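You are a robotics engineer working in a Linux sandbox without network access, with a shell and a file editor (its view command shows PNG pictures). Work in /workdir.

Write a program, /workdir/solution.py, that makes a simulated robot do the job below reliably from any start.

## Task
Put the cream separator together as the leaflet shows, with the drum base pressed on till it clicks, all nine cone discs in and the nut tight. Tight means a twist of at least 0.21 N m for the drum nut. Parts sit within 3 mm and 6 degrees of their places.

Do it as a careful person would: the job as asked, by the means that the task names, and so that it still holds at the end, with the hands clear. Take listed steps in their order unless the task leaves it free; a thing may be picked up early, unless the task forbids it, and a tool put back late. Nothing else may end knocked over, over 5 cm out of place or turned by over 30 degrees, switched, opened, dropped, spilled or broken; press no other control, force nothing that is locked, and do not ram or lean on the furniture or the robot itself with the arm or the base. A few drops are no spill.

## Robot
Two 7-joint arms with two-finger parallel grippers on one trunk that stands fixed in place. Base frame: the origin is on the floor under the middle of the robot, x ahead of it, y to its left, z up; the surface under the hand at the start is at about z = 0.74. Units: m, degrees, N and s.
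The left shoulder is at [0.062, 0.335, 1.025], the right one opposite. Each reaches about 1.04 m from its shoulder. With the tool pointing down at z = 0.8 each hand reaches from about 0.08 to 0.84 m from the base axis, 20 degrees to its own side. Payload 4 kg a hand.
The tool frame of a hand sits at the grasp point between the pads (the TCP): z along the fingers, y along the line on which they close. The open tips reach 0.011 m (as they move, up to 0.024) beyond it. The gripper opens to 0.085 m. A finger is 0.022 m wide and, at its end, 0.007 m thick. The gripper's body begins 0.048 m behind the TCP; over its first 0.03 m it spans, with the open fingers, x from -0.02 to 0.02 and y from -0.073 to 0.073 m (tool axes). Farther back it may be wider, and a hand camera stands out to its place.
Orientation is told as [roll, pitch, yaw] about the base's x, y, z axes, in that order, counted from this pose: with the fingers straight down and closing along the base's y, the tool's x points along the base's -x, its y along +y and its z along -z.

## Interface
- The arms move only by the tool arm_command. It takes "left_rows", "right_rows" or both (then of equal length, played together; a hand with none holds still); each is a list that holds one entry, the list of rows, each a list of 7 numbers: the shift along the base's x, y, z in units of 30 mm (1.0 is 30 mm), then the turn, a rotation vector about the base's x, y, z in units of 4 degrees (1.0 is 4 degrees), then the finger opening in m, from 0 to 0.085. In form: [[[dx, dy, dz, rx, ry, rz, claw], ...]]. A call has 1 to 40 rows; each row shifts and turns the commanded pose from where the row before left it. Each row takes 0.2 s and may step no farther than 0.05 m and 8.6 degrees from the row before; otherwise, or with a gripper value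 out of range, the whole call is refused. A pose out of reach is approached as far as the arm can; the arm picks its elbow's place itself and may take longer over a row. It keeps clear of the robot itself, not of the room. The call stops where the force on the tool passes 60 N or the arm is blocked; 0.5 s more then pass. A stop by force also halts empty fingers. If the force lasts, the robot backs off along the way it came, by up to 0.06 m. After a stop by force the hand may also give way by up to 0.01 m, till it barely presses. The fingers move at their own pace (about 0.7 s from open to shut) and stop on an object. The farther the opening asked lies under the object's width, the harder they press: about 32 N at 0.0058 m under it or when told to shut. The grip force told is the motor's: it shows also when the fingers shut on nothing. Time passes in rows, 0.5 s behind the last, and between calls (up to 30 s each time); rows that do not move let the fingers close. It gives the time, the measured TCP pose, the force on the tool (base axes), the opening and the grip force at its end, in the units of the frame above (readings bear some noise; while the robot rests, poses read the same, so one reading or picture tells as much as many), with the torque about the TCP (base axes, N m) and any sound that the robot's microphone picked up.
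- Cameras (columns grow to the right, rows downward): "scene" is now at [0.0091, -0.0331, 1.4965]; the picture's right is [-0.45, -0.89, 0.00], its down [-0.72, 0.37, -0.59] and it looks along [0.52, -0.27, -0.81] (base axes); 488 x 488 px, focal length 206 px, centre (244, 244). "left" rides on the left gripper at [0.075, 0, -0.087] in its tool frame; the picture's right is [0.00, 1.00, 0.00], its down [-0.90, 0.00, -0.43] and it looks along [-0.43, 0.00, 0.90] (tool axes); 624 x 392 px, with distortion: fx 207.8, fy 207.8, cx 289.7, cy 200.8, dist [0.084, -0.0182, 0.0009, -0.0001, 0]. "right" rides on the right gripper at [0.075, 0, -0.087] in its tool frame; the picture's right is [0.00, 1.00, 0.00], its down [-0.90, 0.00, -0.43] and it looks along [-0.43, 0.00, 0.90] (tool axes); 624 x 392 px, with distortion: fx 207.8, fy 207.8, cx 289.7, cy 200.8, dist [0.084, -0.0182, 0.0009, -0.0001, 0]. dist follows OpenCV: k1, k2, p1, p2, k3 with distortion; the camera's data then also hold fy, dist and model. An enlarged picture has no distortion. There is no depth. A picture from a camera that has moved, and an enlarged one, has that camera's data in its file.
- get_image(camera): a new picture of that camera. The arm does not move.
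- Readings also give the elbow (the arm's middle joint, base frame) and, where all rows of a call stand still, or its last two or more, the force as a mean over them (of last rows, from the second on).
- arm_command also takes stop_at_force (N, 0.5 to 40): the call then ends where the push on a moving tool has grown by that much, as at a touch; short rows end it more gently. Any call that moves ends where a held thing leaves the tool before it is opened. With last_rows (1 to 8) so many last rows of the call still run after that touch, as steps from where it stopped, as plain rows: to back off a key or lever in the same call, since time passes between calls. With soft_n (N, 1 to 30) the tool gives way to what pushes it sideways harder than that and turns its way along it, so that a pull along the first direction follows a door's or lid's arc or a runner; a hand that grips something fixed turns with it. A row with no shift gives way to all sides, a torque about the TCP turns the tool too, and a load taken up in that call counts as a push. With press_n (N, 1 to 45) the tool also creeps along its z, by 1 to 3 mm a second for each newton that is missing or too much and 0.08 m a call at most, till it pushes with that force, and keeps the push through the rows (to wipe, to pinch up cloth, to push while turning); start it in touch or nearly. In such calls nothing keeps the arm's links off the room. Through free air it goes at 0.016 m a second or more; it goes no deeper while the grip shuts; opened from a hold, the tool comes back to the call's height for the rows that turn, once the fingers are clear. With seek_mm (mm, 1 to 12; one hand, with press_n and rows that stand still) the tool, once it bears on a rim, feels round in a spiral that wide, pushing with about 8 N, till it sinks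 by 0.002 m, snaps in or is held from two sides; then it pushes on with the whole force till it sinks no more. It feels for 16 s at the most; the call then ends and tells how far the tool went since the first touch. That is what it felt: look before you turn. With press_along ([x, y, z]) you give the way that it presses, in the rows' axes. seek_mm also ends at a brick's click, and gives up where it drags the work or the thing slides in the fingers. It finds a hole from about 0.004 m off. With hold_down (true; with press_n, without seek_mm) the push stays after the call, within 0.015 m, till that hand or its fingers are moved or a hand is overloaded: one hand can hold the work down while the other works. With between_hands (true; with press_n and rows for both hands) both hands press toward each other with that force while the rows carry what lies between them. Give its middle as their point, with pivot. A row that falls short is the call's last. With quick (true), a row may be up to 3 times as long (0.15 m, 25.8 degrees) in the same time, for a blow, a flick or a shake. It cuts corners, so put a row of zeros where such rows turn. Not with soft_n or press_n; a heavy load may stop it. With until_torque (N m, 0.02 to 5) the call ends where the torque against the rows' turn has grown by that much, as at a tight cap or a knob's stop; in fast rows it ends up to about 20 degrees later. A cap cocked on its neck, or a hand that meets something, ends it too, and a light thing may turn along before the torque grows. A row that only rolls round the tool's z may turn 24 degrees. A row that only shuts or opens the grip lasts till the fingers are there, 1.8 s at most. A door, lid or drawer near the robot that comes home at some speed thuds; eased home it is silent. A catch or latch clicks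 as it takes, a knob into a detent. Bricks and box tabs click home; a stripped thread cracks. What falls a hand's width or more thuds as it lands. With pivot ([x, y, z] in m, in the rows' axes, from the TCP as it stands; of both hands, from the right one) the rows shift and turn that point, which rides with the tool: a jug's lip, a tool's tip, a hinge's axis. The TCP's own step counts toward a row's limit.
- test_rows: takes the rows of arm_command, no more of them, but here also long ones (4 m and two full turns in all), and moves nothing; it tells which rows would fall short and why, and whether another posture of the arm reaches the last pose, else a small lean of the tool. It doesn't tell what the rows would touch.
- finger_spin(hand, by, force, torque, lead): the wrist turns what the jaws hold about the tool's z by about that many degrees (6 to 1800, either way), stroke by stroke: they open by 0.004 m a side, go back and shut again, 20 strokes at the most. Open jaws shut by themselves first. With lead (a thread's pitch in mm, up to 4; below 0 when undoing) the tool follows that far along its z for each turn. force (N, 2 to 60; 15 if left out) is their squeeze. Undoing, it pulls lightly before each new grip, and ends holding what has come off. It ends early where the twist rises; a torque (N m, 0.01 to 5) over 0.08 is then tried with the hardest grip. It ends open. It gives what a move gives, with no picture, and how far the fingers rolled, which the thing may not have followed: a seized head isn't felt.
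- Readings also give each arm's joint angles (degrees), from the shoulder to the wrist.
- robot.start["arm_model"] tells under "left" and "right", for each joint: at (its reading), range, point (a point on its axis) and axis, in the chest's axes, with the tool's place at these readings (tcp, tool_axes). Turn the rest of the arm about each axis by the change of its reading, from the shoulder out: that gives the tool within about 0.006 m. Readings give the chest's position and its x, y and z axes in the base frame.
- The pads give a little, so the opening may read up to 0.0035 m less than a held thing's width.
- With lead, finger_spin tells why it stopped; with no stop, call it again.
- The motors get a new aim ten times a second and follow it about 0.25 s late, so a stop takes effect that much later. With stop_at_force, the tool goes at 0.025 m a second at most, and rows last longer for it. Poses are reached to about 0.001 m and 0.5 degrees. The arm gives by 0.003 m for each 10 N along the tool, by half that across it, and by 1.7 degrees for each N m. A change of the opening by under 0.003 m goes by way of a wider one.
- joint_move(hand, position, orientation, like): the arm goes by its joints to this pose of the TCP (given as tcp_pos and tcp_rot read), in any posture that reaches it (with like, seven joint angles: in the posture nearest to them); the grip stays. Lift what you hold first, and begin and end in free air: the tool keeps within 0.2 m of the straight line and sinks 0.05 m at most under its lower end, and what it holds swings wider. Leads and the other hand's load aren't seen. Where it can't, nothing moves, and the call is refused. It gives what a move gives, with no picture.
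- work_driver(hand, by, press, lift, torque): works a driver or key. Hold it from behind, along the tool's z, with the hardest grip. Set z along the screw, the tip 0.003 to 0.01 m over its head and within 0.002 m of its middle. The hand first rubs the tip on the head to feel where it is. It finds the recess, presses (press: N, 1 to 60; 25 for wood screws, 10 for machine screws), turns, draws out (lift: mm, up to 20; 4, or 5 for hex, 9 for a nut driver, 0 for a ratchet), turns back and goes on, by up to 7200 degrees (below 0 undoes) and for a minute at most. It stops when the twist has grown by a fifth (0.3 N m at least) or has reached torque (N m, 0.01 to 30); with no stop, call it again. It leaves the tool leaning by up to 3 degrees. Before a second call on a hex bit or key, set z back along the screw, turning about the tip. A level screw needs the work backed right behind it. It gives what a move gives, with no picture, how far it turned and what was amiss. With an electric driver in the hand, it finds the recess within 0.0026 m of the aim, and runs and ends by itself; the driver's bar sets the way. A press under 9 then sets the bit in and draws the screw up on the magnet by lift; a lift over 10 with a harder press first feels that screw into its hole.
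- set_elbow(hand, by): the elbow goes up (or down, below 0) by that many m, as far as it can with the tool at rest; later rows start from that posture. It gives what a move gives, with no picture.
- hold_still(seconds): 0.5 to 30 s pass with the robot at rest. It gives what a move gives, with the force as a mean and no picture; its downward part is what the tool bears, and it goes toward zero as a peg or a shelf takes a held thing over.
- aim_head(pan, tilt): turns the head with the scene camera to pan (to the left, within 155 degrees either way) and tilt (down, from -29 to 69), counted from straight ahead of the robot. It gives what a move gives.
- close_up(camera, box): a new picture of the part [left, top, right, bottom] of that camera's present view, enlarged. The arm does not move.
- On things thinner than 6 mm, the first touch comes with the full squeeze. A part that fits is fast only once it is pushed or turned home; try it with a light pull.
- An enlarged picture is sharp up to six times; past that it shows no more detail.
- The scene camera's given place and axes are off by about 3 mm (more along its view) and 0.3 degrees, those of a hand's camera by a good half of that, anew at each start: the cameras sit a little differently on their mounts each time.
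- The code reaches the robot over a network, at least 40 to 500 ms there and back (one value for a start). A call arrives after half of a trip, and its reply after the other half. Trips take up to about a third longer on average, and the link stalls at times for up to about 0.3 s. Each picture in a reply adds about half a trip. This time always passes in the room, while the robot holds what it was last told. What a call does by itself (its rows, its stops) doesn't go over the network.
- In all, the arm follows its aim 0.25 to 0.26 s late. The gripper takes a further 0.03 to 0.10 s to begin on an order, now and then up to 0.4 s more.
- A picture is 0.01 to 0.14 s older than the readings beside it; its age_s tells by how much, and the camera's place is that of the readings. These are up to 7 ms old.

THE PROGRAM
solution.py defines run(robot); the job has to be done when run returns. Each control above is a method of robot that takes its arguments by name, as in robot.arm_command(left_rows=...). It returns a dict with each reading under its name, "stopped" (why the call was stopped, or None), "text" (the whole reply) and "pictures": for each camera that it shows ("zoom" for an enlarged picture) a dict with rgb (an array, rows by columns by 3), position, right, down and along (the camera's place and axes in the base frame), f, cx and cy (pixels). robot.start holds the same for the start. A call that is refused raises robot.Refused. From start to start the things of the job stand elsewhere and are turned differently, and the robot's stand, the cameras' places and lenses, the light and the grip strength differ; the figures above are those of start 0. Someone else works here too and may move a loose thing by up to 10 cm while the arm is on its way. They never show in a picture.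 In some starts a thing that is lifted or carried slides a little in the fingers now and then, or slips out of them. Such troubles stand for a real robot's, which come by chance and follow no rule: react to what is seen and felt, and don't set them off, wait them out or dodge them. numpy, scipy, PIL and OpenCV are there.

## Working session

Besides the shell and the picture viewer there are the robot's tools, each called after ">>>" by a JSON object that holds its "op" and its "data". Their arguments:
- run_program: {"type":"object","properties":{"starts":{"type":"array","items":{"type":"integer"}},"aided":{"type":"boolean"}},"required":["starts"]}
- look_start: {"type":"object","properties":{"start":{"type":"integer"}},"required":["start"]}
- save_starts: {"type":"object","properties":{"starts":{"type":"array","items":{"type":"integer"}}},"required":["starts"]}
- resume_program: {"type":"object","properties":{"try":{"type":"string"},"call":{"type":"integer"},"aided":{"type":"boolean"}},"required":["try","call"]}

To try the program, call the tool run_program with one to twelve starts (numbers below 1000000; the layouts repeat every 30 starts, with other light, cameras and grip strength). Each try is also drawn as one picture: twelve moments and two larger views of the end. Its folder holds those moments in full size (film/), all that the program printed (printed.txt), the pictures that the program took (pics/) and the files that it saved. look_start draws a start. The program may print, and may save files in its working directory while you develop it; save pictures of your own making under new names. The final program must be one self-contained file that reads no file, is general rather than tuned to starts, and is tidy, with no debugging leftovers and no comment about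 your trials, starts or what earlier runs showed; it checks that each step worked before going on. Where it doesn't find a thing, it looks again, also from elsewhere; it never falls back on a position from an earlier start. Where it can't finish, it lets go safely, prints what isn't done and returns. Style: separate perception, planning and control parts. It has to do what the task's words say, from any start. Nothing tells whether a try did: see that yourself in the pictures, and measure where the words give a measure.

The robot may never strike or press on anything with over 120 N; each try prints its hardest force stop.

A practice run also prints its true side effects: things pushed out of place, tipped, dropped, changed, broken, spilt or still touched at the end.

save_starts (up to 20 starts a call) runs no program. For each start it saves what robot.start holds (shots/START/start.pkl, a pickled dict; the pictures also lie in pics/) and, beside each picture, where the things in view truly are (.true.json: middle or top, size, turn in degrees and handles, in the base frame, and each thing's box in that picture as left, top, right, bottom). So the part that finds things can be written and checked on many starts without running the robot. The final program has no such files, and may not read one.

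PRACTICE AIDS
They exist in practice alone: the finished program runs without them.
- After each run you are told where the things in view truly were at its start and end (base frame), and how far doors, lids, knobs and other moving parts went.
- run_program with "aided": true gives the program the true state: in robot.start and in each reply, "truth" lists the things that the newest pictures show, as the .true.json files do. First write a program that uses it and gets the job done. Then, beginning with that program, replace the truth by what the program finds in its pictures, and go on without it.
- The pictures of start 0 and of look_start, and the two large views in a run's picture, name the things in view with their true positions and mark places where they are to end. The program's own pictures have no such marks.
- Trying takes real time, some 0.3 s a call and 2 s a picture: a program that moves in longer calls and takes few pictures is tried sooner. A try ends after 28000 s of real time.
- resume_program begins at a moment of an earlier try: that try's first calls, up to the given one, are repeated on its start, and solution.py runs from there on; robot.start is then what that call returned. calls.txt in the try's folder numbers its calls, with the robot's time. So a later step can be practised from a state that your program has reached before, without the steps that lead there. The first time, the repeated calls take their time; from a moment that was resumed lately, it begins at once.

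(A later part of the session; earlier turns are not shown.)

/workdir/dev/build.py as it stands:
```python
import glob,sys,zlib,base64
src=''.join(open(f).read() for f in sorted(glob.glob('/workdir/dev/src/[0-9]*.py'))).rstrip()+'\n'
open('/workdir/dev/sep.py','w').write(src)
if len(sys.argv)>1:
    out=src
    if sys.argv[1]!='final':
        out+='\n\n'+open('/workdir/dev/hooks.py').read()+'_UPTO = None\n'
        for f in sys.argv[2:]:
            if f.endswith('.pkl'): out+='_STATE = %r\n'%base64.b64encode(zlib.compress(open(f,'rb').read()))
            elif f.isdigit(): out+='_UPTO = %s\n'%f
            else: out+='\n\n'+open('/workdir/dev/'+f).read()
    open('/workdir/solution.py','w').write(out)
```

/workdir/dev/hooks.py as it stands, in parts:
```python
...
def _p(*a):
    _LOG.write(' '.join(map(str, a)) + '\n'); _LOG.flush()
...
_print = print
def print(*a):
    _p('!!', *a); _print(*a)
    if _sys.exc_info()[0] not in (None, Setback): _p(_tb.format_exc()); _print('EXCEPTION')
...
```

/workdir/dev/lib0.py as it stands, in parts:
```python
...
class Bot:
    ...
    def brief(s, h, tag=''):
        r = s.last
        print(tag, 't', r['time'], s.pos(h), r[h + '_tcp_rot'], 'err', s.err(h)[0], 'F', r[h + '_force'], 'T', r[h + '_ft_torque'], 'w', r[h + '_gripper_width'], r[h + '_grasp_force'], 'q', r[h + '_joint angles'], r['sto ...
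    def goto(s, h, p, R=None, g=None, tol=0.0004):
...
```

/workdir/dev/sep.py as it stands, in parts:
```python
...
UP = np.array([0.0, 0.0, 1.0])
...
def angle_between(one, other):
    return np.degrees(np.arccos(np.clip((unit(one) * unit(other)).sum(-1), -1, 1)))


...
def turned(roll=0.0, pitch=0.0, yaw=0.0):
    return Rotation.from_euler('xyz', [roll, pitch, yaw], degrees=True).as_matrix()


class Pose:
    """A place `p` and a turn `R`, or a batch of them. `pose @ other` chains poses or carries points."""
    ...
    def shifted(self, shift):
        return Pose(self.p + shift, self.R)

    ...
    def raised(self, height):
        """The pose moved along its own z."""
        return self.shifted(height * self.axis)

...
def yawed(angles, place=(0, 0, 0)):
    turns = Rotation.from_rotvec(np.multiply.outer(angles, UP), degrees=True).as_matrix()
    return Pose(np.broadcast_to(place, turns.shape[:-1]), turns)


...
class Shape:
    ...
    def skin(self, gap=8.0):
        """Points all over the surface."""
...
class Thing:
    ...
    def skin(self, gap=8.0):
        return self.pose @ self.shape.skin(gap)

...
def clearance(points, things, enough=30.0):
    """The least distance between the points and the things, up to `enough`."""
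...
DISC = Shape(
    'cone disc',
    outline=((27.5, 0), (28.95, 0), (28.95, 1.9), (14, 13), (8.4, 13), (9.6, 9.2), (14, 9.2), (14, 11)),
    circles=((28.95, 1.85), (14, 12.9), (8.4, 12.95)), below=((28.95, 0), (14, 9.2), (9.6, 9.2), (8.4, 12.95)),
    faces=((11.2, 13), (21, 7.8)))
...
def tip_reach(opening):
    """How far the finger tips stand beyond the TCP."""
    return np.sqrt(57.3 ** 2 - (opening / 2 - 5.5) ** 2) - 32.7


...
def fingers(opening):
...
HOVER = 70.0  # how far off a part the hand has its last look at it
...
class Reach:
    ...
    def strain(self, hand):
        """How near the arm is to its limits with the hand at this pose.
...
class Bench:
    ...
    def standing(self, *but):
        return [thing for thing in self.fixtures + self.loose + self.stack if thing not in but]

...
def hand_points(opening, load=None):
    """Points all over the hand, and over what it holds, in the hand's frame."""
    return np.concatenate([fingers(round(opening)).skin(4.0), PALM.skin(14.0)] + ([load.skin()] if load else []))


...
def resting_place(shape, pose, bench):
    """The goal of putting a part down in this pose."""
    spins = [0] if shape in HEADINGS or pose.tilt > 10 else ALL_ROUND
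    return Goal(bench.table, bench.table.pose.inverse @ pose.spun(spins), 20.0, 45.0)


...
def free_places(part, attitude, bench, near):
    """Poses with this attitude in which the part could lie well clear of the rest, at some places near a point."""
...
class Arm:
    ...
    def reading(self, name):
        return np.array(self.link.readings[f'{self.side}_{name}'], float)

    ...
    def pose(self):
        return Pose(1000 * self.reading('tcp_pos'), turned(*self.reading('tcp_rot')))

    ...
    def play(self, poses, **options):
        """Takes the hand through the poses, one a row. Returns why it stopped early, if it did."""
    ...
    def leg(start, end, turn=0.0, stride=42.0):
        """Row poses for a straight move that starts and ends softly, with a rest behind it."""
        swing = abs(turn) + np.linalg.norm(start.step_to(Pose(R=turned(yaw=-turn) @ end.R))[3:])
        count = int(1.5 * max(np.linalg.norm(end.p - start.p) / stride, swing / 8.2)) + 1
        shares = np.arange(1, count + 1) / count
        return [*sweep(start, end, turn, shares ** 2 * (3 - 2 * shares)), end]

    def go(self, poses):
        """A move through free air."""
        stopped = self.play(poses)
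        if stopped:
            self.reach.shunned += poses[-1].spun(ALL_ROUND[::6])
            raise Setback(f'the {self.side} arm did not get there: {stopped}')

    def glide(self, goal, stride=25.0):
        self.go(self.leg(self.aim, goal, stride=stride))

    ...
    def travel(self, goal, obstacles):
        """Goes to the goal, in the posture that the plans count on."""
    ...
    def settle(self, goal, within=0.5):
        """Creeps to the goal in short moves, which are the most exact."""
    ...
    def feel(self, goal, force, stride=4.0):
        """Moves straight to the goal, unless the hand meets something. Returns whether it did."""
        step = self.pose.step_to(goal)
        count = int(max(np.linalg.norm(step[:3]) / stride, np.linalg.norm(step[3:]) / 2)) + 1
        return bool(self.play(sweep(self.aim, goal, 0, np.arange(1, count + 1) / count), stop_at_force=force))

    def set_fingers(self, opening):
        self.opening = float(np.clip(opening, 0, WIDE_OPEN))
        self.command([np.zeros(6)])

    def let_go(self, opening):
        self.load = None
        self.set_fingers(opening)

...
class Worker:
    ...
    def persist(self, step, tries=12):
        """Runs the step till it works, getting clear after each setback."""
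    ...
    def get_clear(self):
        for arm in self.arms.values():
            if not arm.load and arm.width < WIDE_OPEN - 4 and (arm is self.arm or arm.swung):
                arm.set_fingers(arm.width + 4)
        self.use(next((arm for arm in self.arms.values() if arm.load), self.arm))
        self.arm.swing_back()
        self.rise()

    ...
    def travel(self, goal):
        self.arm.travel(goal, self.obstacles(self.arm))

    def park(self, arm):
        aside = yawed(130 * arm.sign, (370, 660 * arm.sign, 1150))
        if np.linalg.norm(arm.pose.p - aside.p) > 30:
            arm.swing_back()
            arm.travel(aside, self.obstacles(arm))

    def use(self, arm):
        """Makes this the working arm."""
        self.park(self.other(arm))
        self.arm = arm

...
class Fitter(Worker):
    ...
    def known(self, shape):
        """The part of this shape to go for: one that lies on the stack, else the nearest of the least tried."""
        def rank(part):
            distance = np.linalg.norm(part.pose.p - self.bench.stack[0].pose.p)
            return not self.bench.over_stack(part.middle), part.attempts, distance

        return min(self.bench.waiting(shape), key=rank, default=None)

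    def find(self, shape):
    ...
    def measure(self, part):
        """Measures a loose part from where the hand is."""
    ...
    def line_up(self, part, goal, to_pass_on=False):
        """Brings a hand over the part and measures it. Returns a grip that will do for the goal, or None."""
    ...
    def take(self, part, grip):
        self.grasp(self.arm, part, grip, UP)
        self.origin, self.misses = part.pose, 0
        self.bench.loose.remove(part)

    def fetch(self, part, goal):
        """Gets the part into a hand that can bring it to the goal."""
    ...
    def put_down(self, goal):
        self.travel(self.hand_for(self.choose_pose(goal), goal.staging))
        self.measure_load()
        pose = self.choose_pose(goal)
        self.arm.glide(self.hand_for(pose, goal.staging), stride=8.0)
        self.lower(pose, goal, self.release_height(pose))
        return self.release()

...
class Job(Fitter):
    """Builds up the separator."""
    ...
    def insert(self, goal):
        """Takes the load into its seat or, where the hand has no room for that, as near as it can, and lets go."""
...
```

```bash
cd /workdir/dev; cat > x5.py <<'E'
# experiment: taking a disc that lies flat on the mat
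def run(robot):
    try:
        job = Job(robot); _JOB[0] = job
        job.persist(job.get_ready)
        bench = job.bench; rng = np.random.default_rng(int(abs(bench.stack[0].pose.p[1]) * 1000))
        part = job.known(DISC)
        rest = resting_place(DISC, free_places(part, np.eye(3), bench, np.array([520., 0, 748]))[0], bench)
        job.take(part, job.line_up(part, rest)); part = job.put_down(rest); arm = job.arm
        home = part.pose.p.copy(); _p('home', home, arm.side)
        S = [(0, 0, 50), (0, 3, 50), (0, 7, 50), (0, 0, 54), (0, 4, 54), (30, 1, 50), (30, 5, 50), (45, 3, 50)]
        for k in range(32):
            lean, deep, close = S[k % len(S)]
            try:
                if part not in bench.loose:
                    job.lost_at = home; part = job.find(DISC)
                    if part.pose.tilt > 5 or part.pose.p[2] > 753:
                        job.fetch(part, rest); part = job.put_down(rest); arm = job.arm
                job.use(arm)
                yaws = rng.uniform(0, 360, 200)
                hands = yawed(yaws, part.pose.p) @ Pose((0, 0, 11 * np.sin(np.radians(lean))), turned(pitch=lean)).raised(tip_reach(65))
                c = arm.reach.strain(hands) + angle_between(hands.R[..., 1], arm.pose.R[:, 1]) / 400 + rng.uniform(0, .15, 200)
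                i = next(i for i in np.argsort(c) if clearance(hands[i] @ hand_points(70), bench.standing(part)) > 4)
                arm.opening = 70.0; job.travel(hands[i].shifted(HOVER * UP)); job.measure(part)
                place = np.r_[part.pose.p[:2], 748.0]
                corner = 11 * np.sin(np.radians(lean))
                # the lowest corner of the tips is beside the disc's middle
                hand = yawed(yaws[i], place) @ Pose((0, 0, 0), turned(pitch=lean)) @ Pose((-11 if lean else 0, 0, 0)).raised(tip_reach(58))
                hand = hand.shifted((tip_reach(65) - tip_reach(58)) * np.cos(np.radians(lean)) * UP)
                arm.opening = 65.0
                arm.feel(hand.shifted(4 * UP), 5.0, stride=5.0); arm.settle(hand.shifted(4 * UP))
                arm.feel(hand.shifted(-5 * UP), 2.5, stride=1.5)
                if deep: arm.play([arm.aim.shifted(-deep * UP)] * 2)
                f0 = arm.reading('force')[2]
                arm.set_fingers(close); w = arm.width; f1 = arm.reading('force')[2]; g = float(arm.reading('grasp_force')); z = (arm.pose @ fingers(round(w)).skin(4.0))[:, 2].min()
                arm.aim = arm.pose; low = arm.pose; res = 'held'
                if w < 54.6: res = 'missed'
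                else:
                    arm.load, arm.load_width = Thing(DISC, arm.pose.inverse @ part.pose), w
                    up = low.shifted(14 * UP)
                    stop = None
                    try:
                        arm.glide(up, stride=8.0)
                        if close > 52 and arm.width < 54.6: res = 'lost0'
                        else:
                            arm.go(arm.leg(up, up.shifted((12, 0, 0)), stride=8) + arm.leg(up.shifted((12, 0, 0)), up, stride=8) + [up] * 25)
                            if close > 52 and arm.width < 54.6: res = 'lost1'
                        w2 = arm.width
                        if res == 'held': arm.feel(low.shifted(1 * UP), 3.0, stride=3.0)
                    except Setback as e: res = 'lost'
                _p('RESULT', (lean, deep, close), res, f'w{w:.1f} f0 {f0:.1f} f1 {f1:.1f} grip {g:.0f} tips {z:.1f} wend {arm.width:.1f}')
                arm.let_go(68); arm.glide(arm.aim.shifted(40 * UP))
            except Setback as e:
                _p('!!', e); job.get_clear()
        job.park(job.arm)
    except Exception as e:
        _p(_tb.format_exc()); _print('FAILED', repr(e))
E
python3 build.py dev x5.py; python3 - <<'E'
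import sys; sys.path.insert(0,'/workdir/dev')
from sep import *
for lean in (0,30,45):
    hand = yawed(0., (0,0,748.)) @ Pose((0, 0, 0), turned(pitch=lean)) @ Pose((-11 if lean else 0, 0, 0)).raised(tip_reach(58))
    p=hand@fingers(58).skin(4.0); print(lean,p[np.argmin(p[:,2])])
E
```

```text
0 [-11.  29. 748.]
30 [  0.  29. 748.]
45 [  0.  29. 748.]
```

>>> {"op": "run_program", "data": {"starts": [61,66,73,79,91,96]}}

```text
start 61: the program ran to its end; ended at 948 s after 412 calls; force stops 0; side effects: none; picture: runs/026_start61/film.png
truly, at the start (base frame, m): separator base middle [0.513, -0.141, 0.794], turned -92.0 degrees; sealing ring middle [0.372, 0.298, 0.759], turned -88.0 degrees; cone disc middle [0.457, 0.301, 0.771], turned -88.0 degrees; cone disc middle [0.46, 0.213, 0.771], turned -88.0 degrees; cone disc middle [0.463, 0.125, 0.771], turned -88.0 degrees; cone disc middle [0.542, 0.304, 0.771], turned -88.0 degrees; cone disc middle [0.545, 0.216, 0.771], turned -88.0 degrees; cone disc middle [0.548, 0.128, 0.771], turned -88.0 degrees; cone disc middle [0.627, 0.307, 0.771], turned -88.0 degrees; cone disc middle [0.63, 0.219, 0.771], turned -88.0 degrees; cone disc middle [0.634, 0.131, 0.771], turned -88.0 degrees; top disc middle [0.637, 0.043, 0.779], turned -88.0 degrees; drum hood middle [0.356, 0.031, 0.785], turned 146.0 degrees; milk spout middle [0.378, -0.322, 0.764], turned 68.0 degrees; cream spout middle [0.349, -0.557, 0.765], turned -143.0 degrees; float chamber middle [0.619, -0.593, 0.764], turned 36.0 degrees
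truly, at the end (base frame, m): separator base middle [0.513, -0.141, 0.794], turned -92.0 degrees; sealing ring middle [0.372, 0.298, 0.759], turned -88.0 degrees; cone disc middle [0.457, 0.301, 0.771], turned -88.0 degrees; cone disc middle [0.46, 0.213, 0.771], turned -88.0 degrees; cone disc middle [0.464, 0.125, 0.771], turned -88.0 degrees; cone disc middle [0.542, 0.304, 0.771], turned -88.0 degrees; cone disc middle [0.546, 0.216, 0.771], turned -88.0 degrees; cone disc middle [0.555, 0.046, 0.755], turned -86.0 degrees; cone disc middle [0.628, 0.307, 0.771], turned -88.0 degrees; cone disc middle [0.631, 0.219, 0.771], turned -88.0 degrees; cone disc middle [0.634, 0.131, 0.771], turned -88.0 degrees; top disc middle [0.637, 0.043, 0.779], turned -88.0 degrees; drum hood middle [0.357, 0.031, 0.785], turned 146.0 degrees; milk spout middle [0.378, -0.322, 0.764], turned 68.0 degrees; cream spout middle [0.349, -0.557, 0.765], turned -143.0 degrees; float chamber middle [0.619, -0.593, 0.764], turned 36.0 degrees

start 66: the program ran to its end; ended at 846 s after 419 calls; force stops 0; side effects: none; picture: runs/026_start66/film.png
truly, at the start (base frame, m): separator base middle [0.598, -0.127, 0.794], turned -88.0 degrees; sealing ring middle [0.474, 0.287, 0.759], turned -89.0 degrees; cone disc middle [0.56, 0.289, 0.771], turned -89.0 degrees; cone disc middle [0.562, 0.201, 0.771], turned -89.0 degrees; cone disc middle [0.564, 0.113, 0.771], turned -89.0 degrees; cone disc middle [0.645, 0.291, 0.771], turned -89.0 degrees; cone disc middle [0.647, 0.203, 0.771], turned -89.0 degrees; cone disc middle [0.649, 0.116, 0.771], turned -89.0 degrees; cone disc middle [0.73, 0.294, 0.771], turned -89.0 degrees; cone disc middle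 [0.732, 0.206, 0.771], turned -89.0 degrees; cone disc middle [0.734, 0.118, 0.771], turned -89.0 degrees; top disc middle [0.737, 0.03, 0.779], turned -89.0 degrees; drum hood middle [0.456, -0.094, 0.777], turned -160.0 degrees; milk spout middle [0.495, -0.327, 0.764], turned -7.0 degrees; cream spout middle [0.418, -0.563, 0.763], turned -169.0 degrees; float chamber middle [0.65, -0.5, 0.766], turned -14.0 degrees
truly, at the end (base frame, m): separator base middle [0.598, -0.127, 0.794], turned -88.0 degrees; sealing ring middle [0.475, 0.287, 0.759], turned -89.0 degrees; cone disc middle [0.56, 0.289, 0.771], turned -89.0 degrees; cone disc middle [0.562, 0.201, 0.771], turned -89.0 degrees; cone disc middle [0.584, 0.009, 0.755], turned -83.0 degrees; cone disc middle [0.645, 0.291, 0.771], turned -89.0 degrees; cone disc middle [0.647, 0.203, 0.771], turned -89.0 degrees; cone disc middle [0.649, 0.115, 0.771], turned -89.0 degrees; cone disc middle [0.73, 0.293, 0.771], turned -89.0 degrees; cone disc middle [0.733, 0.205, 0.771], turned -89.0 degrees; cone disc middle [0.735, 0.117, 0.771], turned -89.0 degrees; top disc middle [0.737, 0.029, 0.779], turned -89.0 degrees; drum hood middle [0.456, -0.094, 0.777], turned -160.0 degrees; milk spout middle [0.495, -0.327, 0.764], turned -7.0 degrees; cream spout middle [0.418, -0.563, 0.763], turned -169.0 degrees; float chamber middle [0.65, -0.5, 0.766], turned -14.0 degrees

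start 73: the program ran to its end; ended at 814 s after 411 calls; force stops 0; side effects: none; picture: runs/026_start73/film.png
truly, at the start (base frame, m): separator base middle [0.489, -0.082, 0.794], turned -98.0 degrees; sealing ring middle [0.364, 0.325, 0.759], turned -90.0 degrees; cone disc middle [0.449, 0.325, 0.771], turned -90.0 degrees; cone disc middle [0.449, 0.237, 0.771], turned -90.0 degrees; cone disc middle [0.449, 0.149, 0.771], turned -90.0 degrees; cone disc middle [0.534, 0.325, 0.771], turned -90.0 degrees; cone disc middle [0.535, 0.237, 0.771], turned -90.0 degrees; cone disc middle [0.535, 0.149, 0.771], turned -90.0 degrees; cone disc middle [0.62, 0.325, 0.771], turned -90.0 degrees; cone disc middle [0.62, 0.237, 0.771], turned -90.0 degrees; cone disc middle [0.62, 0.149, 0.771], turned -90.0 degrees; top disc middle [0.62, 0.061, 0.779], turned -90.0 degrees; drum hood middle [0.364, 0.149, 0.785], turned -90.0 degrees; milk spout middle [0.401, -0.264, 0.764], turned 113.0 degrees; cream spout middle [0.423, -0.531, 0.764], turned -64.0 degrees; float chamber middle [0.621, -0.442, 0.766], turned -126.0 degrees
truly, at the end (base frame, m): separator base middle [0.489, -0.082, 0.794], turned -98.0 degrees; sealing ring middle [0.364, 0.325, 0.759], turned -90.0 degrees; cone disc middle [0.449, 0.325, 0.771], turned -90.0 degrees; cone disc middle [0.449, 0.237, 0.771], turned -90.0 degrees; cone disc middle [0.449, 0.149, 0.771], turned -90.0 degrees; cone disc middle [0.534, 0.325, 0.771], turned -90.0 degrees; cone disc middle [0.535, 0.237, 0.771], turned -90.0 degrees; cone disc middle [0.464, -0.345, 0.755], turned -54.0 degrees; cone disc middle [0.62, 0.325, 0.771], turned -90.0 degrees; cone disc middle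 [0.62, 0.237, 0.771], turned -90.0 degrees; cone disc middle [0.62, 0.149, 0.771], turned -90.0 degrees; top disc middle [0.62, 0.061, 0.779], turned -90.0 degrees; drum hood middle [0.364, 0.149, 0.785], turned -90.0 degrees; milk spout middle [0.423, -0.271, 0.764], turned 111.0 degrees; cream spout middle [0.423, -0.531, 0.764], turned -64.0 degrees; float chamber middle [0.621, -0.442, 0.766], turned -126.0 degrees

start 79: the program ran to its end; ended at 848 s after 409 calls; force stops 0; side effects: none; picture: runs/026_start79/film.png
truly, at the start (base frame, m): separator base middle [0.502, -0.132, 0.794], turned -90.0 degrees; sealing ring middle [0.352, 0.324, 0.759], turned -90.0 degrees; cone disc middle [0.437, 0.324, 0.771], turned -90.0 degrees; cone disc middle [0.437, 0.236, 0.771], turned -90.0 degrees; cone disc middle [0.436, 0.148, 0.771], turned -90.0 degrees; cone disc middle [0.522, 0.324, 0.771], turned -90.0 degrees; cone disc middle [0.522, 0.236, 0.771], turned -90.0 degrees; cone disc middle [0.522, 0.148, 0.771], turned -90.0 degrees; cone disc middle [0.608, 0.323, 0.771], turned -90.0 degrees; cone disc middle [0.607, 0.235, 0.771], turned -90.0 degrees; cone disc middle [0.607, 0.147, 0.771], turned -90.0 degrees; top disc middle [0.607, 0.059, 0.779], turned -90.0 degrees; drum hood middle [0.339, 0.207, 0.785], turned 129.0 degrees; milk spout middle [0.365, -0.323, 0.764], turned -115.0 degrees; cream spout middle [0.451, -0.522, 0.764], turned -45.0 degrees; float chamber middle [0.645, -0.524, 0.766], turned -153.0 degrees
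truly, at the end (base frame, m): separator base middle [0.502, -0.132, 0.794], turned -90.0 degrees; sealing ring middle [0.353, 0.324, 0.759], turned -90.0 degrees; cone disc middle [0.438, 0.325, 0.771], turned -90.0 degrees; cone disc middle [0.439, 0.237, 0.771], turned -90.0 degrees; cone disc middle [0.44, 0.149, 0.771], turned -90.0 degrees; cone disc middle [0.524, 0.325, 0.771], turned -90.0 degrees; cone disc middle [0.524, 0.237, 0.771], turned -90.0 degrees; cone disc middle [0.574, 0.031, 0.755], turned -104.0 degrees; cone disc middle [0.609, 0.326, 0.771], turned -90.0 degrees; cone disc middle [0.61, 0.238, 0.771], turned -90.0 degrees; cone disc middle [0.61, 0.15, 0.771], turned -90.0 degrees; top disc middle [0.62, 0.069, 0.777], turned -70.0 degrees; drum hood middle [0.342, 0.206, 0.785], turned 130.0 degrees; milk spout middle [0.365, -0.323, 0.764], turned -115.0 degrees; cream spout middle [0.451, -0.522, 0.764], turned -45.0 degrees; float chamber middle [0.645, -0.524, 0.766], turned -153.0 degrees

start 91: the program ran to its end; ended at 711 s after 384 calls; force stops 0; side effects: none; picture: runs/026_start91/film.png
truly, at the start (base frame, m): separator base middle [0.513, -0.141, 0.794], turned -92.0 degrees; sealing ring middle [0.372, 0.298, 0.759], turned -88.0 degrees; cone disc middle [0.457, 0.301, 0.771], turned -88.0 degrees; cone disc middle [0.46, 0.213, 0.771], turned -88.0 degrees; cone disc middle [0.463, 0.125, 0.771], turned -88.0 degrees; cone disc middle [0.542, 0.304, 0.771], turned -88.0 degrees; cone disc middle [0.545, 0.216, 0.771], turned -88.0 degrees; cone disc middle [0.548, 0.128, 0.771], turned -88.0 degrees; cone disc middle [0.627, 0.307, 0.771], turned -88.0 degrees; cone disc middle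 [0.63, 0.219, 0.771], turned -88.0 degrees; cone disc middle [0.634, 0.131, 0.771], turned -88.0 degrees; top disc middle [0.637, 0.043, 0.779], turned -88.0 degrees; drum hood middle [0.356, 0.031, 0.785], turned 146.0 degrees; milk spout middle [0.378, -0.322, 0.764], turned 68.0 degrees; cream spout middle [0.349, -0.557, 0.765], turned -143.0 degrees; float chamber middle [0.619, -0.593, 0.764], turned 36.0 degrees
truly, at the end (base frame, m): separator base middle [0.513, -0.141, 0.794], turned -92.0 degrees; sealing ring middle [0.372, 0.298, 0.759], turned -88.0 degrees; cone disc middle [0.457, 0.301, 0.771], turned -88.0 degrees; cone disc middle [0.46, 0.213, 0.771], turned -88.0 degrees; cone disc middle [0.463, 0.125, 0.771], turned -88.0 degrees; cone disc middle [0.542, 0.304, 0.771], turned -88.0 degrees; cone disc middle [0.546, 0.216, 0.771], turned -88.0 degrees; cone disc middle [0.574, 0.051, 0.755], turned -103.0 degrees; cone disc middle [0.628, 0.307, 0.771], turned -88.0 degrees; cone disc middle [0.631, 0.219, 0.771], turned -88.0 degrees; cone disc middle [0.634, 0.131, 0.771], turned -88.0 degrees; top disc middle [0.637, 0.043, 0.779], turned -88.0 degrees; drum hood middle [0.356, 0.031, 0.785], turned 146.0 degrees; milk spout middle [0.378, -0.322, 0.764], turned 68.0 degrees; cream spout middle [0.349, -0.557, 0.765], turned -143.0 degrees; float chamber middle [0.619, -0.593, 0.764], turned 36.0 degrees

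start 96: the program ran to its end; ended at 964 s after 435 calls; force stops 0; side effects: none; picture: runs/026_start96/film.png
truly, at the start (base frame, m): separator base middle [0.598, -0.127, 0.794], turned -88.0 degrees; sealing ring middle [0.474, 0.287, 0.759], turned -89.0 degrees; cone disc middle [0.56, 0.289, 0.771], turned -89.0 degrees; cone disc middle [0.562, 0.201, 0.771], turned -89.0 degrees; cone disc middle [0.564, 0.113, 0.771], turned -89.0 degrees; cone disc middle [0.645, 0.291, 0.771], turned -89.0 degrees; cone disc middle [0.647, 0.203, 0.771], turned -89.0 degrees; cone disc middle [0.649, 0.116, 0.771], turned -89.0 degrees; cone disc middle [0.73, 0.294, 0.771], turned -89.0 degrees; cone disc middle [0.732, 0.206, 0.771], turned -89.0 degrees; cone disc middle [0.734, 0.118, 0.771], turned -89.0 degrees; top disc middle [0.737, 0.03, 0.779], turned -89.0 degrees; drum hood middle [0.456, -0.094, 0.777], turned -160.0 degrees; milk spout middle [0.495, -0.327, 0.764], turned -7.0 degrees; cream spout middle [0.418, -0.563, 0.763], turned -169.0 degrees; float chamber middle [0.65, -0.5, 0.766], turned -14.0 degrees
truly, at the end (base frame, m): separator base middle [0.598, -0.127, 0.794], turned -88.0 degrees; sealing ring middle [0.475, 0.287, 0.759], turned -89.0 degrees; cone disc middle [0.56, 0.289, 0.771], turned -89.0 degrees; cone disc middle [0.562, 0.201, 0.771], turned -89.0 degrees; cone disc middle [0.542, 0.031, 0.755], turned -93.0 degrees; cone disc middle [0.645, 0.291, 0.771], turned -89.0 degrees; cone disc middle [0.647, 0.203, 0.771], turned -89.0 degrees; cone disc middle [0.65, 0.115, 0.771], turned -89.0 degrees; cone disc middle [0.73, 0.293, 0.771], turned -89.0 degrees; cone disc middle [0.733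, 0.205, 0.771], turned -89.0 degrees; cone disc middle [0.735, 0.117, 0.771], turned -89.0 degrees; top disc middle [0.737, 0.029, 0.779], turned -89.0 degrees; drum hood middle [0.456, -0.094, 0.777], turned -160.0 degrees; milk spout middle [0.495, -0.327, 0.764], turned -7.0 degrees; cream spout middle [0.418, -0.563, 0.763], turned -169.0 degrees; float chamber middle [0.65, -0.5, 0.766], turned -14.0 degrees
```

```bash
cd /workdir/runs; grep -h RESULT 026_start*/log.txt | awk '{k=$2 $3 $4; c[k" "$5]++} END{for(x in c) print x, c[x]}' | sort; grep RESULT 026_start*/log.txt | sed 's/026_start//; s/.log.txt:RESULT//' | sort -k2,4 -s | awk '{print}' | cut -c1-100 | head -200; grep -c '^!!' 026_start*/log.txt
```

```text
(0,0,50) held 6
(0,0,50) lost 13
(0,0,50) missed 5
(0,0,54) held 7
(0,0,54) lost 15
(0,0,54) missed 1
(0,3,50) held 4
(0,3,50) lost 15
(0,3,50) missed 4
(0,4,54) held 9
(0,4,54) lost 15
(0,7,50) held 8
(0,7,50) lost 16
(30,1,50) held 11
(30,1,50) lost 11
(30,1,50) missed 1
(30,5,50) held 16
(30,5,50) lost 8
(45,3,50) held 16
(45,3,50) lost 7
(45,3,50) missed 1
61 (0, 0, 50) missed w52.4 f0 0.3 f1 7.4 grip 7 tips 749.8 wend 52.4
61 (0, 0, 50) missed w49.6 f0 1.1 f1 10.9 grip 7 tips 751.3 wend 49.6
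61 (0, 0, 50) lost w58.3 f0 0.4 f1 3.6 grip 26 tips 747.9 wend 49.5
61 (0, 0, 50) lost w58.1 f0 0.4 f1 3.9 grip 25 tips 748.0 wend 50.3
66 (0, 0, 50) held w58.1 f0 0.4 f1 3.8 grip 21 tips 748.1 wend 58.1
66 (0, 0, 50) held w57.7 f0 0.5 f1 4.0 grip 21 tips 748.0 wend 57.7
66 (0, 0, 50) lost w58.0 f0 1.8 f1 2.9 grip 22 tips 748.1 wend 49.9
66 (0, 0, 50) held w57.9 f0 -0.3 f1 3.8 grip 22 tips 747.9 wend 57.9
73 (0, 0, 50) lost w57.4 f0 -0.4 f1 4.4 grip 17 tips 748.0 wend 52.3
73 (0, 0, 50) lost w57.6 f0 -0.2 f1 5.9 grip 16 tips 748.1 wend 48.7
73 (0, 0, 50) lost w55.8 f0 0.1 f1 7.5 grip 11 tips 749.0 wend 49.2
73 (0, 0, 50) lost w56.1 f0 0.7 f1 6.9 grip 12 tips 748.1 wend 49.2
79 (0, 0, 50) lost w58.0 f0 0.6 f1 3.4 grip 40 tips 748.3 wend 49.7
79 (0, 0, 50) missed w52.9 f0 -0.1 f1 8.8 grip 11 tips 749.8 wend 52.9
79 (0, 0, 50) missed w52.1 f0 -0.2 f1 9.0 grip 5 tips 750.1 wend 52.1
79 (0, 0, 50) lost w58.0 f0 0.9 f1 3.7 grip 40 tips 748.0 wend 50.0
91 (0, 0, 50) lost w57.5 f0 -0.3 f1 3.2 grip 24 tips 748.2 wend 50.0
91 (0, 0, 50) lost w61.2 f0 0.5 f1 6.3 grip 4 tips 747.5 wend 50.4
91 (0, 0, 50) lost w57.8 f0 0.0 f1 3.4 grip 24 tips 748.3 wend 49.8
91 (0, 0, 50) missed w50.2 f0 0.9 f1 9.4 grip 7 tips 750.2 wend 50.2
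96 (0, 0, 50) lost w58.2 f0 0.4 f1 4.5 grip 16 tips 748.0 wend 48.7
96 (0, 0, 50) held w56.3 f0 -0.4 f1 3.4 grip 12 tips 747.5 wend 56.3
96 (0, 0, 50) held w56.5 f0 0.7 f1 2.7 grip 11 tips 747.6 wend 56.5
96 (0, 0, 50) held w56.9 f0 0.5 f1 2.2 grip 12 tips 747.8 wend 56.9
61 (0, 0, 54) held w57.7 f0 -0.3 f1 4.3 grip 12 tips 747.9 wend 57.7
61 (0, 0, 54) held w56.2 f0 0.8 f1 3.3 grip 4 tips 747.5 wend 56.2
61 (0, 0, 54) held w56.1 f0 0.4 f1 3.2 grip 5 tips 747.6 wend 56.1
61 (0, 0, 54) lost w55.8 f0 1.1 f1 4.5 grip 4 tips 747.8 wend 53.8
66 (0, 0, 54) held w56.4 f0 1.1 f1 4.0 grip 6 tips 747.7 wend 56.4
66 (0, 0, 54) lost w56.9 f0 1.3 f1 3.6 grip 8 tips 748.1 wend 52.9
66 (0, 0, 54) lost w57.3 f0 0.0 f1 2.8 grip 7 tips 748.0 wend 56.8
66 (0, 0, 54) lost w57.3 f0 0.6 f1 3.4 grip 8 tips 747.9 wend 52.6
73 (0, 0, 54) lost w56.0 f0 -0.2 f1 5.1 grip 3 tips 747.7 wend 54.5
73 (0, 0, 54) lost w56.2 f0 0.7 f1 5.5 grip 4 tips 747.4 wend 54.1
73 (0, 0, 54) lost w56.9 f0 0.7 f1 4.0 grip 7 tips 747.9 wend 53.7
73 (0, 0, 54) lost w56.0 f0 0.1 f1 5.6 grip 3 tips 747.7 wend 54.3
79 (0, 0, 54) lost w56.2 f0 0.4 f1 4.2 grip 15 tips 748.0 wend 53.1
79 (0, 0, 54) lost w56.2 f0 1.6 f1 5.3 grip 10 tips 747.9 wend 53.3
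79 (0, 0, 54) lost w55.9 f0 0.7 f1 3.9 grip 11 tips 747.9 wend 56.9
91 (0, 0, 54) missed w54.3 f0 1.0 f1 1.8 grip 1 tips 749.5 wend 54.3
91 (0, 0, 54) lost w56.6 f0 0.4 f1 3.6 grip 5 tips 748.1 wend 53.7
91 (0, 0, 54) lost w55.9 f0 -0.2 f1 6.3 grip 6 tips 749.0 wend 54.6
91 (0, 0, 54) lost w57.1 f0 0.1 f1 5.1 grip 8 tips 748.2 wend 55.5
96 (0, 0, 54) held w57.8 f0 2.1 f1 3.6 grip 8 tips 748.0 wend 57.8
96 (0, 0, 54) held w56.6 f0 0.0 f1 3.4 grip 4 tips 747.9 wend 56.6
96 (0, 0, 54) held w56.4 f0 -0.1 f1 3.7 grip 4 tips 747.8 wend 56.4
96 (0, 0, 54) lost w57.7 f0 0.5 f1 3.3 grip 5 tips 748.0 wend 54.1
61 (0, 3, 50) lost w57.4 f0 5.9 f1 8.5 grip 26 tips 747.7 wend 49.7
61 (0, 3, 50) missed w52.5 f0 3.4 f1 12.7 grip 5 tips 750.1 wend 52.5
61 (0, 3, 50) lost w57.6 f0 5.2 f1 8.6 grip 25 tips 748.1 wend 49.5
61 (0, 3, 50) lost w57.9 f0 4.5 f1 8.5 grip 24 tips 747.9 wend 49.9
66 (0, 3, 50) held w58.0 f0 5.0 f1 9.6 grip 17 tips 747.9 wend 58.0
66 (0, 3, 50) missed w51.6 f0 4.2 f1 12.1 grip 5 tips 750.0 wend 51.6
66 (0, 3, 50) held w57.7 f0 4.4 f1 7.5 grip 21 tips 748.1 wend 57.7
66 (0, 3, 50) held w57.6 f0 3.6 f1 8.4 grip 21 tips 748.1 wend 57.6
73 (0, 3, 50) lost w57.7 f0 6.4 f1 13.1 grip 20 tips 747.9 wend 50.1
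73 (0, 3, 50) lost w55.0 f0 5.3 f1 16.5 grip 12 tips 749.3 wend 50.1
73 (0, 3, 50) lost w56.3 f0 5.6 f1 11.9 grip 12 tips 747.6 wend 49.5
73 (0, 3, 50) lost w57.1 f0 4.3 f1 11.8 grip 15 tips 748.2 wend 52.6
79 (0, 3, 50) lost w55.6 f0 4.7 f1 9.1 grip 22 tips 748.2 wend 60.9
79 (0, 3, 50) missed w51.2 f0 5.3 f1 13.7 grip 6 tips 750.0 wend 51.2
79 (0, 3, 50) lost w57.5 f0 5.2 f1 6.5 grip 38 tips 748.2 wend 50.1
91 (0, 3, 50) lost w57.9 f0 3.4 f1 9.9 grip 24 tips 748.1 wend 50.2
91 (0, 3, 50) lost w55.9 f0 3.5 f1 7.7 grip 19 tips 748.0 wend 50.2
91 (0, 3, 50) missed w51.2 f0 5.1 f1 12.5 grip 5 tips 750.5 wend 51.2
91 (0, 3, 50) lost w55.9 f0 5.4 f1 9.5 grip 20 tips 747.8 wend 52.0
96 (0, 3, 50) lost w57.8 f0 3.5 f1 9.6 grip 16 tips 748.0 wend 48.6
96 (0, 3, 50) held w55.9 f0 3.9 f1 9.1 grip 12 tips 748.0 wend 55.9
96 (0, 3, 50) lost w57.7 f0 3.6 f1 11.1 grip 15 tips 748.1 wend 50.3
96 (0, 3, 50) lost w56.7 f0 5.0 f1 9.8 grip 12 tips 748.1 wend 50.4
61 (0, 4, 54) lost w57.7 f0 6.8 f1 10.7 grip 10 tips 748.0 wend 56.9
61 (0, 4, 54) held w56.4 f0 5.4 f1 9.5 grip 7 tips 747.6 wend 56.0
61 (0, 4, 54) held w56.4 f0 7.7 f1 9.9 grip 8 tips 747.6 wend 56.4
61 (0, 4, 54) lost w57.3 f0 6.6 f1 11.0 grip 9 tips 747.8 wend 53.1
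66 (0, 4, 54) held w56.1 f0 6.0 f1 8.6 grip 6 tips 747.5 wend 56.1
66 (0, 4, 54) lost w55.9 f0 7.0 f1 9.3 grip 6 tips 747.8 wend 54.6
66 (0, 4, 54) held w58.1 f0 6.1 f1 9.7 grip 10 tips 747.8 wend 58.1
66 (0, 4, 54) lost w56.6 f0 6.5 f1 8.6 grip 8 tips 747.9 wend 53.8
73 (0, 4, 54) lost w57.7 f0 8.1 f1 12.6 grip 9 tips 747.7 wend 53.9
73 (0, 4, 54) lost w57.4 f0 6.0 f1 11.6 grip 7 tips 747.5 wend 53.4
73 (0, 4, 54) lost w56.9 f0 10.5 f1 17.8 grip 5 tips 747.7 wend 53.5
73 (0, 4, 54) lost w56.8 f0 7.7 f1 12.8 grip 6 tips 747.7 wend 53.2
79 (0, 4, 54) lost w57.3 f0 6.8 f1 11.0 grip 12 tips 747.9 wend 53.4
79 (0, 4, 54) lost w56.1 f0 7.1 f1 9.2 grip 6 tips 747.6 wend 53.9
79 (0, 4, 54) lost w56.5 f0 6.8 f1 10.1 grip 10 tips 747.7 wend 53.2
79 (0, 4, 54) held w58.0 f0 6.4 f1 8.5 grip 15 tips 747.7 wend 58.0
91 (0, 4, 54) lost w56.8 f0 6.0 f1 9.4 grip 9 tips 747.6 wend 54.6
91 (0, 4, 54) lost w55.9 f0 6.7 f1 10.4 grip 7 tips 747.6 wend 54.5
91 (0, 4, 54) lost w57.1 f0 4.2 f1 9.2 grip 11 tips 747.8 wend 54.1
91 (0, 4, 54) lost w57.5 f0 7.3 f1 11.1 grip 12 tips 747.9 wend 54.0
96 (0, 4, 54) held w56.9 f0 5.4 f1 8.7 grip 6 tips 748.0 wend 56.9
96 (0, 4, 54) held w56.3 f0 6.6 f1 11.1 grip 6 tips 747.5 wend 56.3
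96 (0, 4, 54) held w57.8 f0 5.9 f1 10.0 grip 6 tips 747.6 wend 57.8
96 (0, 4, 54) held w56.2 f0 7.2 f1 10.6 grip 6 tips 747.5 wend 56.2
61 (0, 7, 50) lost w57.1 f0 10.5 f1 15.7 grip 25 tips 747.9 wend 47.2
61 (0, 7, 50) held w56.2 f0 10.7 f1 15.4 grip 22 tips 747.8 wend 56.2
61 (0, 7, 50) held w56.4 f0 9.3 f1 14.6 grip 25 tips 747.7 wend 55.9
61 (0, 7, 50) lost w57.9 f0 10.1 f1 14.6 grip 24 tips 747.8 wend 49.9
66 (0, 7, 50) held w55.8 f0 11.1 f1 13.1 grip 19 tips 747.6 wend 55.8
66 (0, 7, 50) lost w56.6 f0 10.7 f1 14.9 grip 21 tips 748.3 wend 50.4
66 (0, 7, 50) held w57.7 f0 10.8 f1 14.2 grip 21 tips 747.7 wend 57.7
66 (0, 7, 50) held w57.3 f0 10.7 f1 14.1 grip 21 tips 747.6 wend 57.3
73 (0, 7, 50) lost w56.3 f0 13.9 f1 20.8 grip 12 tips 747.8 wend 61.3
73 (0, 7, 50) lost w57.5 f0 11.8 f1 20.4 grip 16 tips 747.9 wend 49.0
73 (0, 7, 50) lost w57.3 f0 15.0 f1 22.3 grip 18 tips 747.6 wend 50.3
73 (0, 7, 50) lost w56.4 f0 14.3 f1 20.3 grip 16 tips 747.6 wend 59.5
79 (0, 7, 50) lost w56.0 f0 12.3 f1 17.1 grip 24 tips 748.0 wend 50.3
79 (0, 7, 50) lost w56.1 f0 11.3 f1 18.8 grip 30 tips 748.2 wend 50.4
79 (0, 7, 50) lost w56.0 f0 8.0 f1 16.1 grip 23 tips 747.8 wend 63.5
79 (0, 7, 50) lost w58.0 f0 11.2 f1 14.5 grip 39 tips 748.1 wend 49.5
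91 (0, 7, 50) lost w57.8 f0 11.3 f1 13.8 grip 25 tips 748.0 wend 50.4
91 (0, 7, 50) lost w56.8 f0 9.6 f1 15.4 grip 24 tips 748.3 wend 49.9
91 (0, 7, 50) lost w55.9 f0 11.0 f1 16.3 grip 19 tips 748.0 wend 53.3
91 (0, 7, 50) lost w56.7 f0 11.2 f1 15.0 grip 23 tips 748.0 wend 50.3
96 (0, 7, 50) held w56.6 f0 8.2 f1 12.7 grip 12 tips 748.0 wend 56.6
96 (0, 7, 50) held w56.2 f0 10.6 f1 15.5 grip 12 tips 747.7 wend 56.2
96 (0, 7, 50) lost w58.2 f0 11.1 f1 13.8 grip 16 tips 747.9 wend 49.0
96 (0, 7, 50) held w56.0 f0 10.5 f1 14.5 grip 12 tips 747.6 wend 56.0
61 (30, 1, 50) held w56.5 f0 2.0 f1 6.4 grip 23 tips 747.9 wend 56.5
61 (30, 1, 50) missed w46.1 f0 3.3 f1 16.4 grip 13 tips 752.2 wend 46.1
61 (30, 1, 50) held w56.0 f0 2.4 f1 7.0 grip 24 tips 748.0 wend 56.0
61 (30, 1, 50) lost w56.3 f0 2.7 f1 6.4 grip 20 tips 748.1 wend 51.3
66 (30, 1, 50) lost w56.5 f0 2.4 f1 5.4 grip 21 tips 747.8 wend 49.6
66 (30, 1, 50) lost w56.8 f0 2.5 f1 6.7 grip 19 tips 748.2 wend 50.2
66 (30, 1, 50) lost w56.9 f0 2.6 f1 7.0 grip 20 tips 748.1 wend 49.7
66 (30, 1, 50) held w56.0 f0 2.3 f1 6.6 grip 21 tips 747.9 wend 56.0
73 (30, 1, 50) lost w56.7 f0 -0.8 f1 7.0 grip 12 tips 748.3 wend 49.6
73 (30, 1, 50) lost w56.6 f0 3.1 f1 7.2 grip 12 tips 748.2 wend 49.6
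73 (30, 1, 50) held w56.1 f0 1.3 f1 7.7 grip 12 tips 747.7 wend 56.1
73 (30, 1, 50) held w56.1 f0 3.0 f1 7.5 grip 12 tips 747.7 wend 56.1
79 (30, 1, 50) lost w56.9 f0 2.7 f1 8.8 grip 24 tips 748.3 wend 53.5
79 (30, 1, 50) held w55.9 f0 2.3 f1 5.9 grip 24 tips 748.0 wend 55.9
79 (30, 1, 50) held w56.0 f0 1.5 f1 6.0 grip 26 tips 748.0 wend 56.0
91 (30, 1, 50) held w56.3 f0 2.7 f1 6.1 grip 19 tips 747.9 wend 56.3
91 (30, 1, 50) lost w56.4 f0 2.3 f1 7.2 grip 22 tips 748.1 wend 49.7
91 (30, 1, 50) lost w56.3 f0 1.9 f1 6.8 grip 23 tips 748.0 wend 46.6
91 (30, 1, 50) lost w56.4 f0 1.6 f1 7.8 grip 23 tips 748.1 wend 50.6
96 (30, 1, 50) held w56.5 f0 2.5 f1 5.7 grip 12 tips 747.9 wend 56.5
96 (30, 1, 50) held w56.1 f0 2.5 f1 6.0 grip 12 tips 747.7 wend 56.1
96 (30, 1, 50) lost w55.8 f0 1.9 f1 5.5 grip 12 tips 747.8 wend 50.1
96 (30, 1, 50) held w55.6 f0 2.1 f1 6.3 grip 11 tips 747.8 wend 55.6
61 (30, 5, 50) held w55.7 f0 8.8 f1 12.0 grip 24 tips 748.0 wend 55.7
61 (30, 5, 50) lost w56.6 f0 7.8 f1 11.2 grip 24 tips 748.1 wend 49.9
61 (30, 5, 50) held w56.5 f0 8.1 f1 12.4 grip 22 tips 747.9 wend 56.5
61 (30, 5, 50) held w55.9 f0 8.0 f1 11.1 grip 22 tips 747.7 wend 55.9
66 (30, 5, 50) held w56.2 f0 8.5 f1 11.9 grip 21 tips 747.5 wend 56.2
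66 (30, 5, 50) lost w56.4 f0 6.8 f1 11.2 grip 21 tips 747.9 wend 50.0
66 (30, 5, 50) held w56.1 f0 4.2 f1 12.2 grip 21 tips 747.9 wend 56.1
66 (30, 5, 50) lost w56.8 f0 8.1 f1 11.0 grip 22 tips 747.9 wend 52.5
73 (30, 5, 50) lost w56.8 f0 8.7 f1 17.0 grip 12 tips 747.9 wend 53.2
73 (30, 5, 50) held w56.0 f0 11.0 f1 16.4 grip 12 tips 747.9 wend 56.0
73 (30, 5, 50) held w56.1 f0 12.6 f1 16.8 grip 13 tips 747.8 wend 56.1
73 (30, 5, 50) lost w56.6 f0 10.6 f1 17.0 grip 12 tips 747.9 wend 57.9
79 (30, 5, 50) lost w57.0 f0 8.7 f1 14.0 grip 35 tips 747.9 wend 49.8
79 (30, 5, 50) lost w56.5 f0 8.5 f1 12.6 grip 24 tips 748.0 wend 50.0
79 (30, 5, 50) held w56.1 f0 8.8 f1 10.4 grip 24 tips 747.9 wend 56.1
79 (30, 5, 50) held w55.7 f0 7.1 f1 11.6 grip 23 tips 747.9 wend 55.7
91 (30, 5, 50) held w56.2 f0 8.3 f1 13.3 grip 23 tips 747.9 wend 55.8
91 (30, 5, 50) held w56.0 f0 8.6 f1 12.3 grip 24 tips 747.8 wend 56.0
91 (30, 5, 50) held w56.1 f0 8.7 f1 12.8 grip 19 tips 748.0 wend 56.1
91 (30, 5, 50) lost w56.5 f0 8.2 f1 12.5 grip 24 tips 747.8 wend 50.2
96 (30, 5, 50) held w56.0 f0 5.8 f1 10.5 grip 11 tips 747.9 wend 56.0
96 (30, 5, 50) held w56.1 f0 7.4 f1 10.2 grip 12 tips 747.7 wend 56.1
96 (30, 5, 50) held w57.0 f0 8.4 f1 12.5 grip 12 tips 748.0 wend 57.0
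96 (30, 5, 50) held w55.9 f0 7.8 f1 11.7 grip 12 tips 747.9 wend 55.9
61 (45, 3, 50) lost w57.5 f0 6.0 f1 9.9 grip 26 tips 748.1 wend 50.2
61 (45, 3, 50) lost w57.3 f0 3.8 f1 9.6 grip 25 tips 747.9 wend 49.7
61 (45, 3, 50) held w56.0 f0 5.4 f1 9.5 grip 22 tips 747.8 wend 56.0
61 (45, 3, 50) held w55.9 f0 4.7 f1 10.1 grip 22 tips 747.9 wend 55.9
66 (45, 3, 50) held w57.1 f0 6.0 f1 6.9 grip 22 tips 747.9 wend 57.1
66 (45, 3, 50) held w56.8 f0 5.3 f1 8.1 grip 21 tips 748.0 wend 56.2
66 (45, 3, 50) held w56.4 f0 4.8 f1 9.0 grip 21 tips 747.9 wend 56.4
66 (45, 3, 50) held w56.1 f0 5.1 f1 8.2 grip 17 tips 747.8 wend 56.1
73 (45, 3, 50) held w56.4 f0 6.6 f1 9.8 grip 12 tips 747.7 wend 56.4
73 (45, 3, 50) lost w56.0 f0 7.6 f1 11.1 grip 14 tips 747.9 wend 51.8
73 (45, 3, 50) held w56.1 f0 7.4 f1 12.4 grip 12 tips 747.8 wend 56.1
73 (45, 3, 50) lost w56.0 f0 5.2 f1 9.0 grip 12 tips 747.8 wend 49.2
79 (45, 3, 50) held w56.8 f0 4.5 f1 7.8 grip 31 tips 748.1 wend 56.8
79 (45, 3, 50) lost w55.8 f0 5.2 f1 8.8 grip 24 tips 747.8 wend 50.2
79 (45, 3, 50) held w56.7 f0 5.1 f1 8.0 grip 32 tips 747.3 wend 56.7
79 (45, 3, 50) missed w50.9 f0 3.0 f1 5.5 grip 2 tips 750.4 wend 50.9
91 (45, 3, 50) held w55.9 f0 5.3 f1 6.5 grip 20 tips 747.8 wend 55.9
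91 (45, 3, 50) held w56.4 f0 5.4 f1 6.4 grip 24 tips 747.8 wend 56.4
91 (45, 3, 50) held w56.6 f0 5.7 f1 7.7 grip 24 tips 748.1 wend 56.6
91 (45, 3, 50) lost w57.9 f0 6.5 f1 6.4 grip 23 tips 748.0 wend 50.2
96 (45, 3, 50) held w56.5 f0 3.8 f1 8.5 grip 12 tips 747.9 wend 56.5
96 (45, 3, 50) lost w56.8 f0 5.6 f1 7.7 grip 11 tips 748.0 wend 50.5
96 (45, 3, 50) held w55.9 f0 5.5 f1 6.0 grip 11 tips 748.0 wend 55.9
96 (45, 3, 50) held w55.9 f0 5.2 f1 9.3 grip 12 tips 748.0 wend 55.9
026_start61/log.txt:0
026_start66/log.txt:0
026_start73/log.txt:0
026_start79/log.txt:3
026_start91/log.txt:0
026_start96/log.txt:0
```

```bash
cd /workdir/runs; grep -h -B1 -E 'RESULT \((30|45).* lost' 026_start*/log.txt | grep -o '[a-z>_]*>command.*stopped in row [0-9]*' | awk '{print $1, $NF}' | sort | uniq -c; grep -n -B6 -A3 '^!!' 026_start79/log.txt | grep -v 'fit still' | cut -c1-250 | head -60
```

```text
      1 feel>command 5
     22 glide>command 4
87-53 172s command  l [530.3  59.2 781.5] [ 0  0 58] F [0.4 0.5 0. ] w49.7 q [-20  84  20  49  77]  stopped in row 4 (left hand): the held thing left the tool; the commanded pose is now the measured one
88-RESULT (0, 0, 50) lost w58.0 f0 0.6 f1 3.4 grip 40 tips 748.3 wend 49.7
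89-54 173s let_go>set_fingers>command  l [530.1  58.4 781.8] [ 0  0 58] F [-0.2 -0.6 -0.7] w68.0 q [-20  84  20  49  77]  
90-55 174s glide>command  l [530.6  58.9 821.3] [ 0  0 58] F [-0.5  0.9  0.8] w68.0 q [-21  83  19  54  78]  
91-56 177s avel>travel>go_round>command  l [519.8  59.5 836.8] [ 0  0 63] F [-0.8 -0.5 -0.1] w70.5 q [-21  84  17  54  74]  
92-   fit measure [57] cone disc (518.1,57.9,749.6 t0.6 h0.0) step [-2.6 -1.6  0.7 -0.4  0.3  0. ] m0.18 s1.00
93:!! the cone disc is not where it was
94-58 178s et_clear>set_fingers>command  l [519.8  59.5 836.7] [ 0  0 63] F [ 0.7 -0.1 -0.1] w74.5 q [-21  84  17  54  74]  
95-59 182s avel>travel>go_round>command  l [ 514.    48.4 1021.6] [ 0  0 60] F [ 0.3 -0.1 -0.6] w85.0 q [-25  67  14  82  79]  
--
275-188 409s command  l [552.7  47.3 780.1] [   0    0 -138] F [-0.1 -1.2 -0.3] w53.9 q [ -4  79   4  50 -75]  stopped in row 7 (left hand): the held thing left the tool; the commanded pose is now the measured one
276-RESULT (0, 4, 54) lost w56.1 f0 7.1 f1 9.2 grip 6 tips 747.6 wend 53.9
277-189 410s let_go>set_fingers>command  l [552.6  47.3 780.2] [   0    0 -138] F [-0.5  0.4 -0.7] w68.0 q [ -4  79   4  50 -75]  
278-190 411s glide>command  l [551.6  47.7 820.3] [   0    0 -138] F [ 0.2 -0.4 -0.2] w68.0 q [ -4  78   3  55 -74]  
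279-191 414s avel>travel>go_round>command  l [536.6  42.7 840.2] [   0   30 -135] F [0.3 0.5 0.3] w70.1 q [  17   85   22   52 -105]  
280-   fit measure [192] cone disc (542.3,46.9,751.4 t1.5 h154.1) step [-0.1 -2.1  3.  -0.5 -1.2 -0.1] m0.10 s1.00
281:!! the cone disc is not where it was
282-193 416s et_clear>set_fingers>command  l [536.6  42.7 840.1] [   0   30 -135] F [ 0.2 -0.3  0.5] w73.8 q [  17   85   22   52 -105]  
283-194 421s avel>travel>go_round>command  l [ 531.1   68.4 1022.1] [   0    0 -135] F [0.2 0.3 0.7] w85.2 q [  7  66  -4  82 -71]  
--
488-346 704s command  l [570.4  40.1 781.8] [   0    0 -158] F [ 0.   0.1 -0.6] w49.5 q [-14  74  14  54 -61]  stopped in row 15 (left hand): the held thing left the tool; the commanded pose is now the measured one
489-RESULT (0, 7, 50) lost w58.0 f0 11.2 f1 14.5 grip 39 tips 748.1 wend 49.5
490-347 705s let_go>set_fingers>command  l [570.4  40.1 781.8] [   0    0 -158] F [ 0.1 -0.2 -0.2] w67.5 q [-14  74  14  54 -61]  
491-348 706s glide>command  l [569.7  40.3 822.5] [   0    0 -158] F [-0.3  0.9 -0.2] w67.5 q [-14  72  13  59 -60]  
492-349 708s avel>travel>go_round>command  l [568.5  42.2 836. ] [   0    0 -150] F [-1.2  0.  -0.3] w70.8 q [-12  72  11  60 -66]  
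493-   fit measure [350] cone disc (574.8,47.5,747.4 t2.0 h-0.1) step [ 6.2  4.5 -1.1  0.2 -1.9 -0. ] m0.20 s0.68
494:!! the cone disc is not where it was
495-351 710s et_clear>set_fingers>command  l [568.6  42.2 836. ] [   0    0 -150] F [ 0.6 -0.1 -0.5] w74.8 q [-12  72  11  60 -67]  
496-352 714s avel>travel>go_round>command  l [ 532.3   67.  1022.6] [   0    0 -150] F [0.1 0.8 0.2] w85.1 q [-15  65   8  82 -65]  
```

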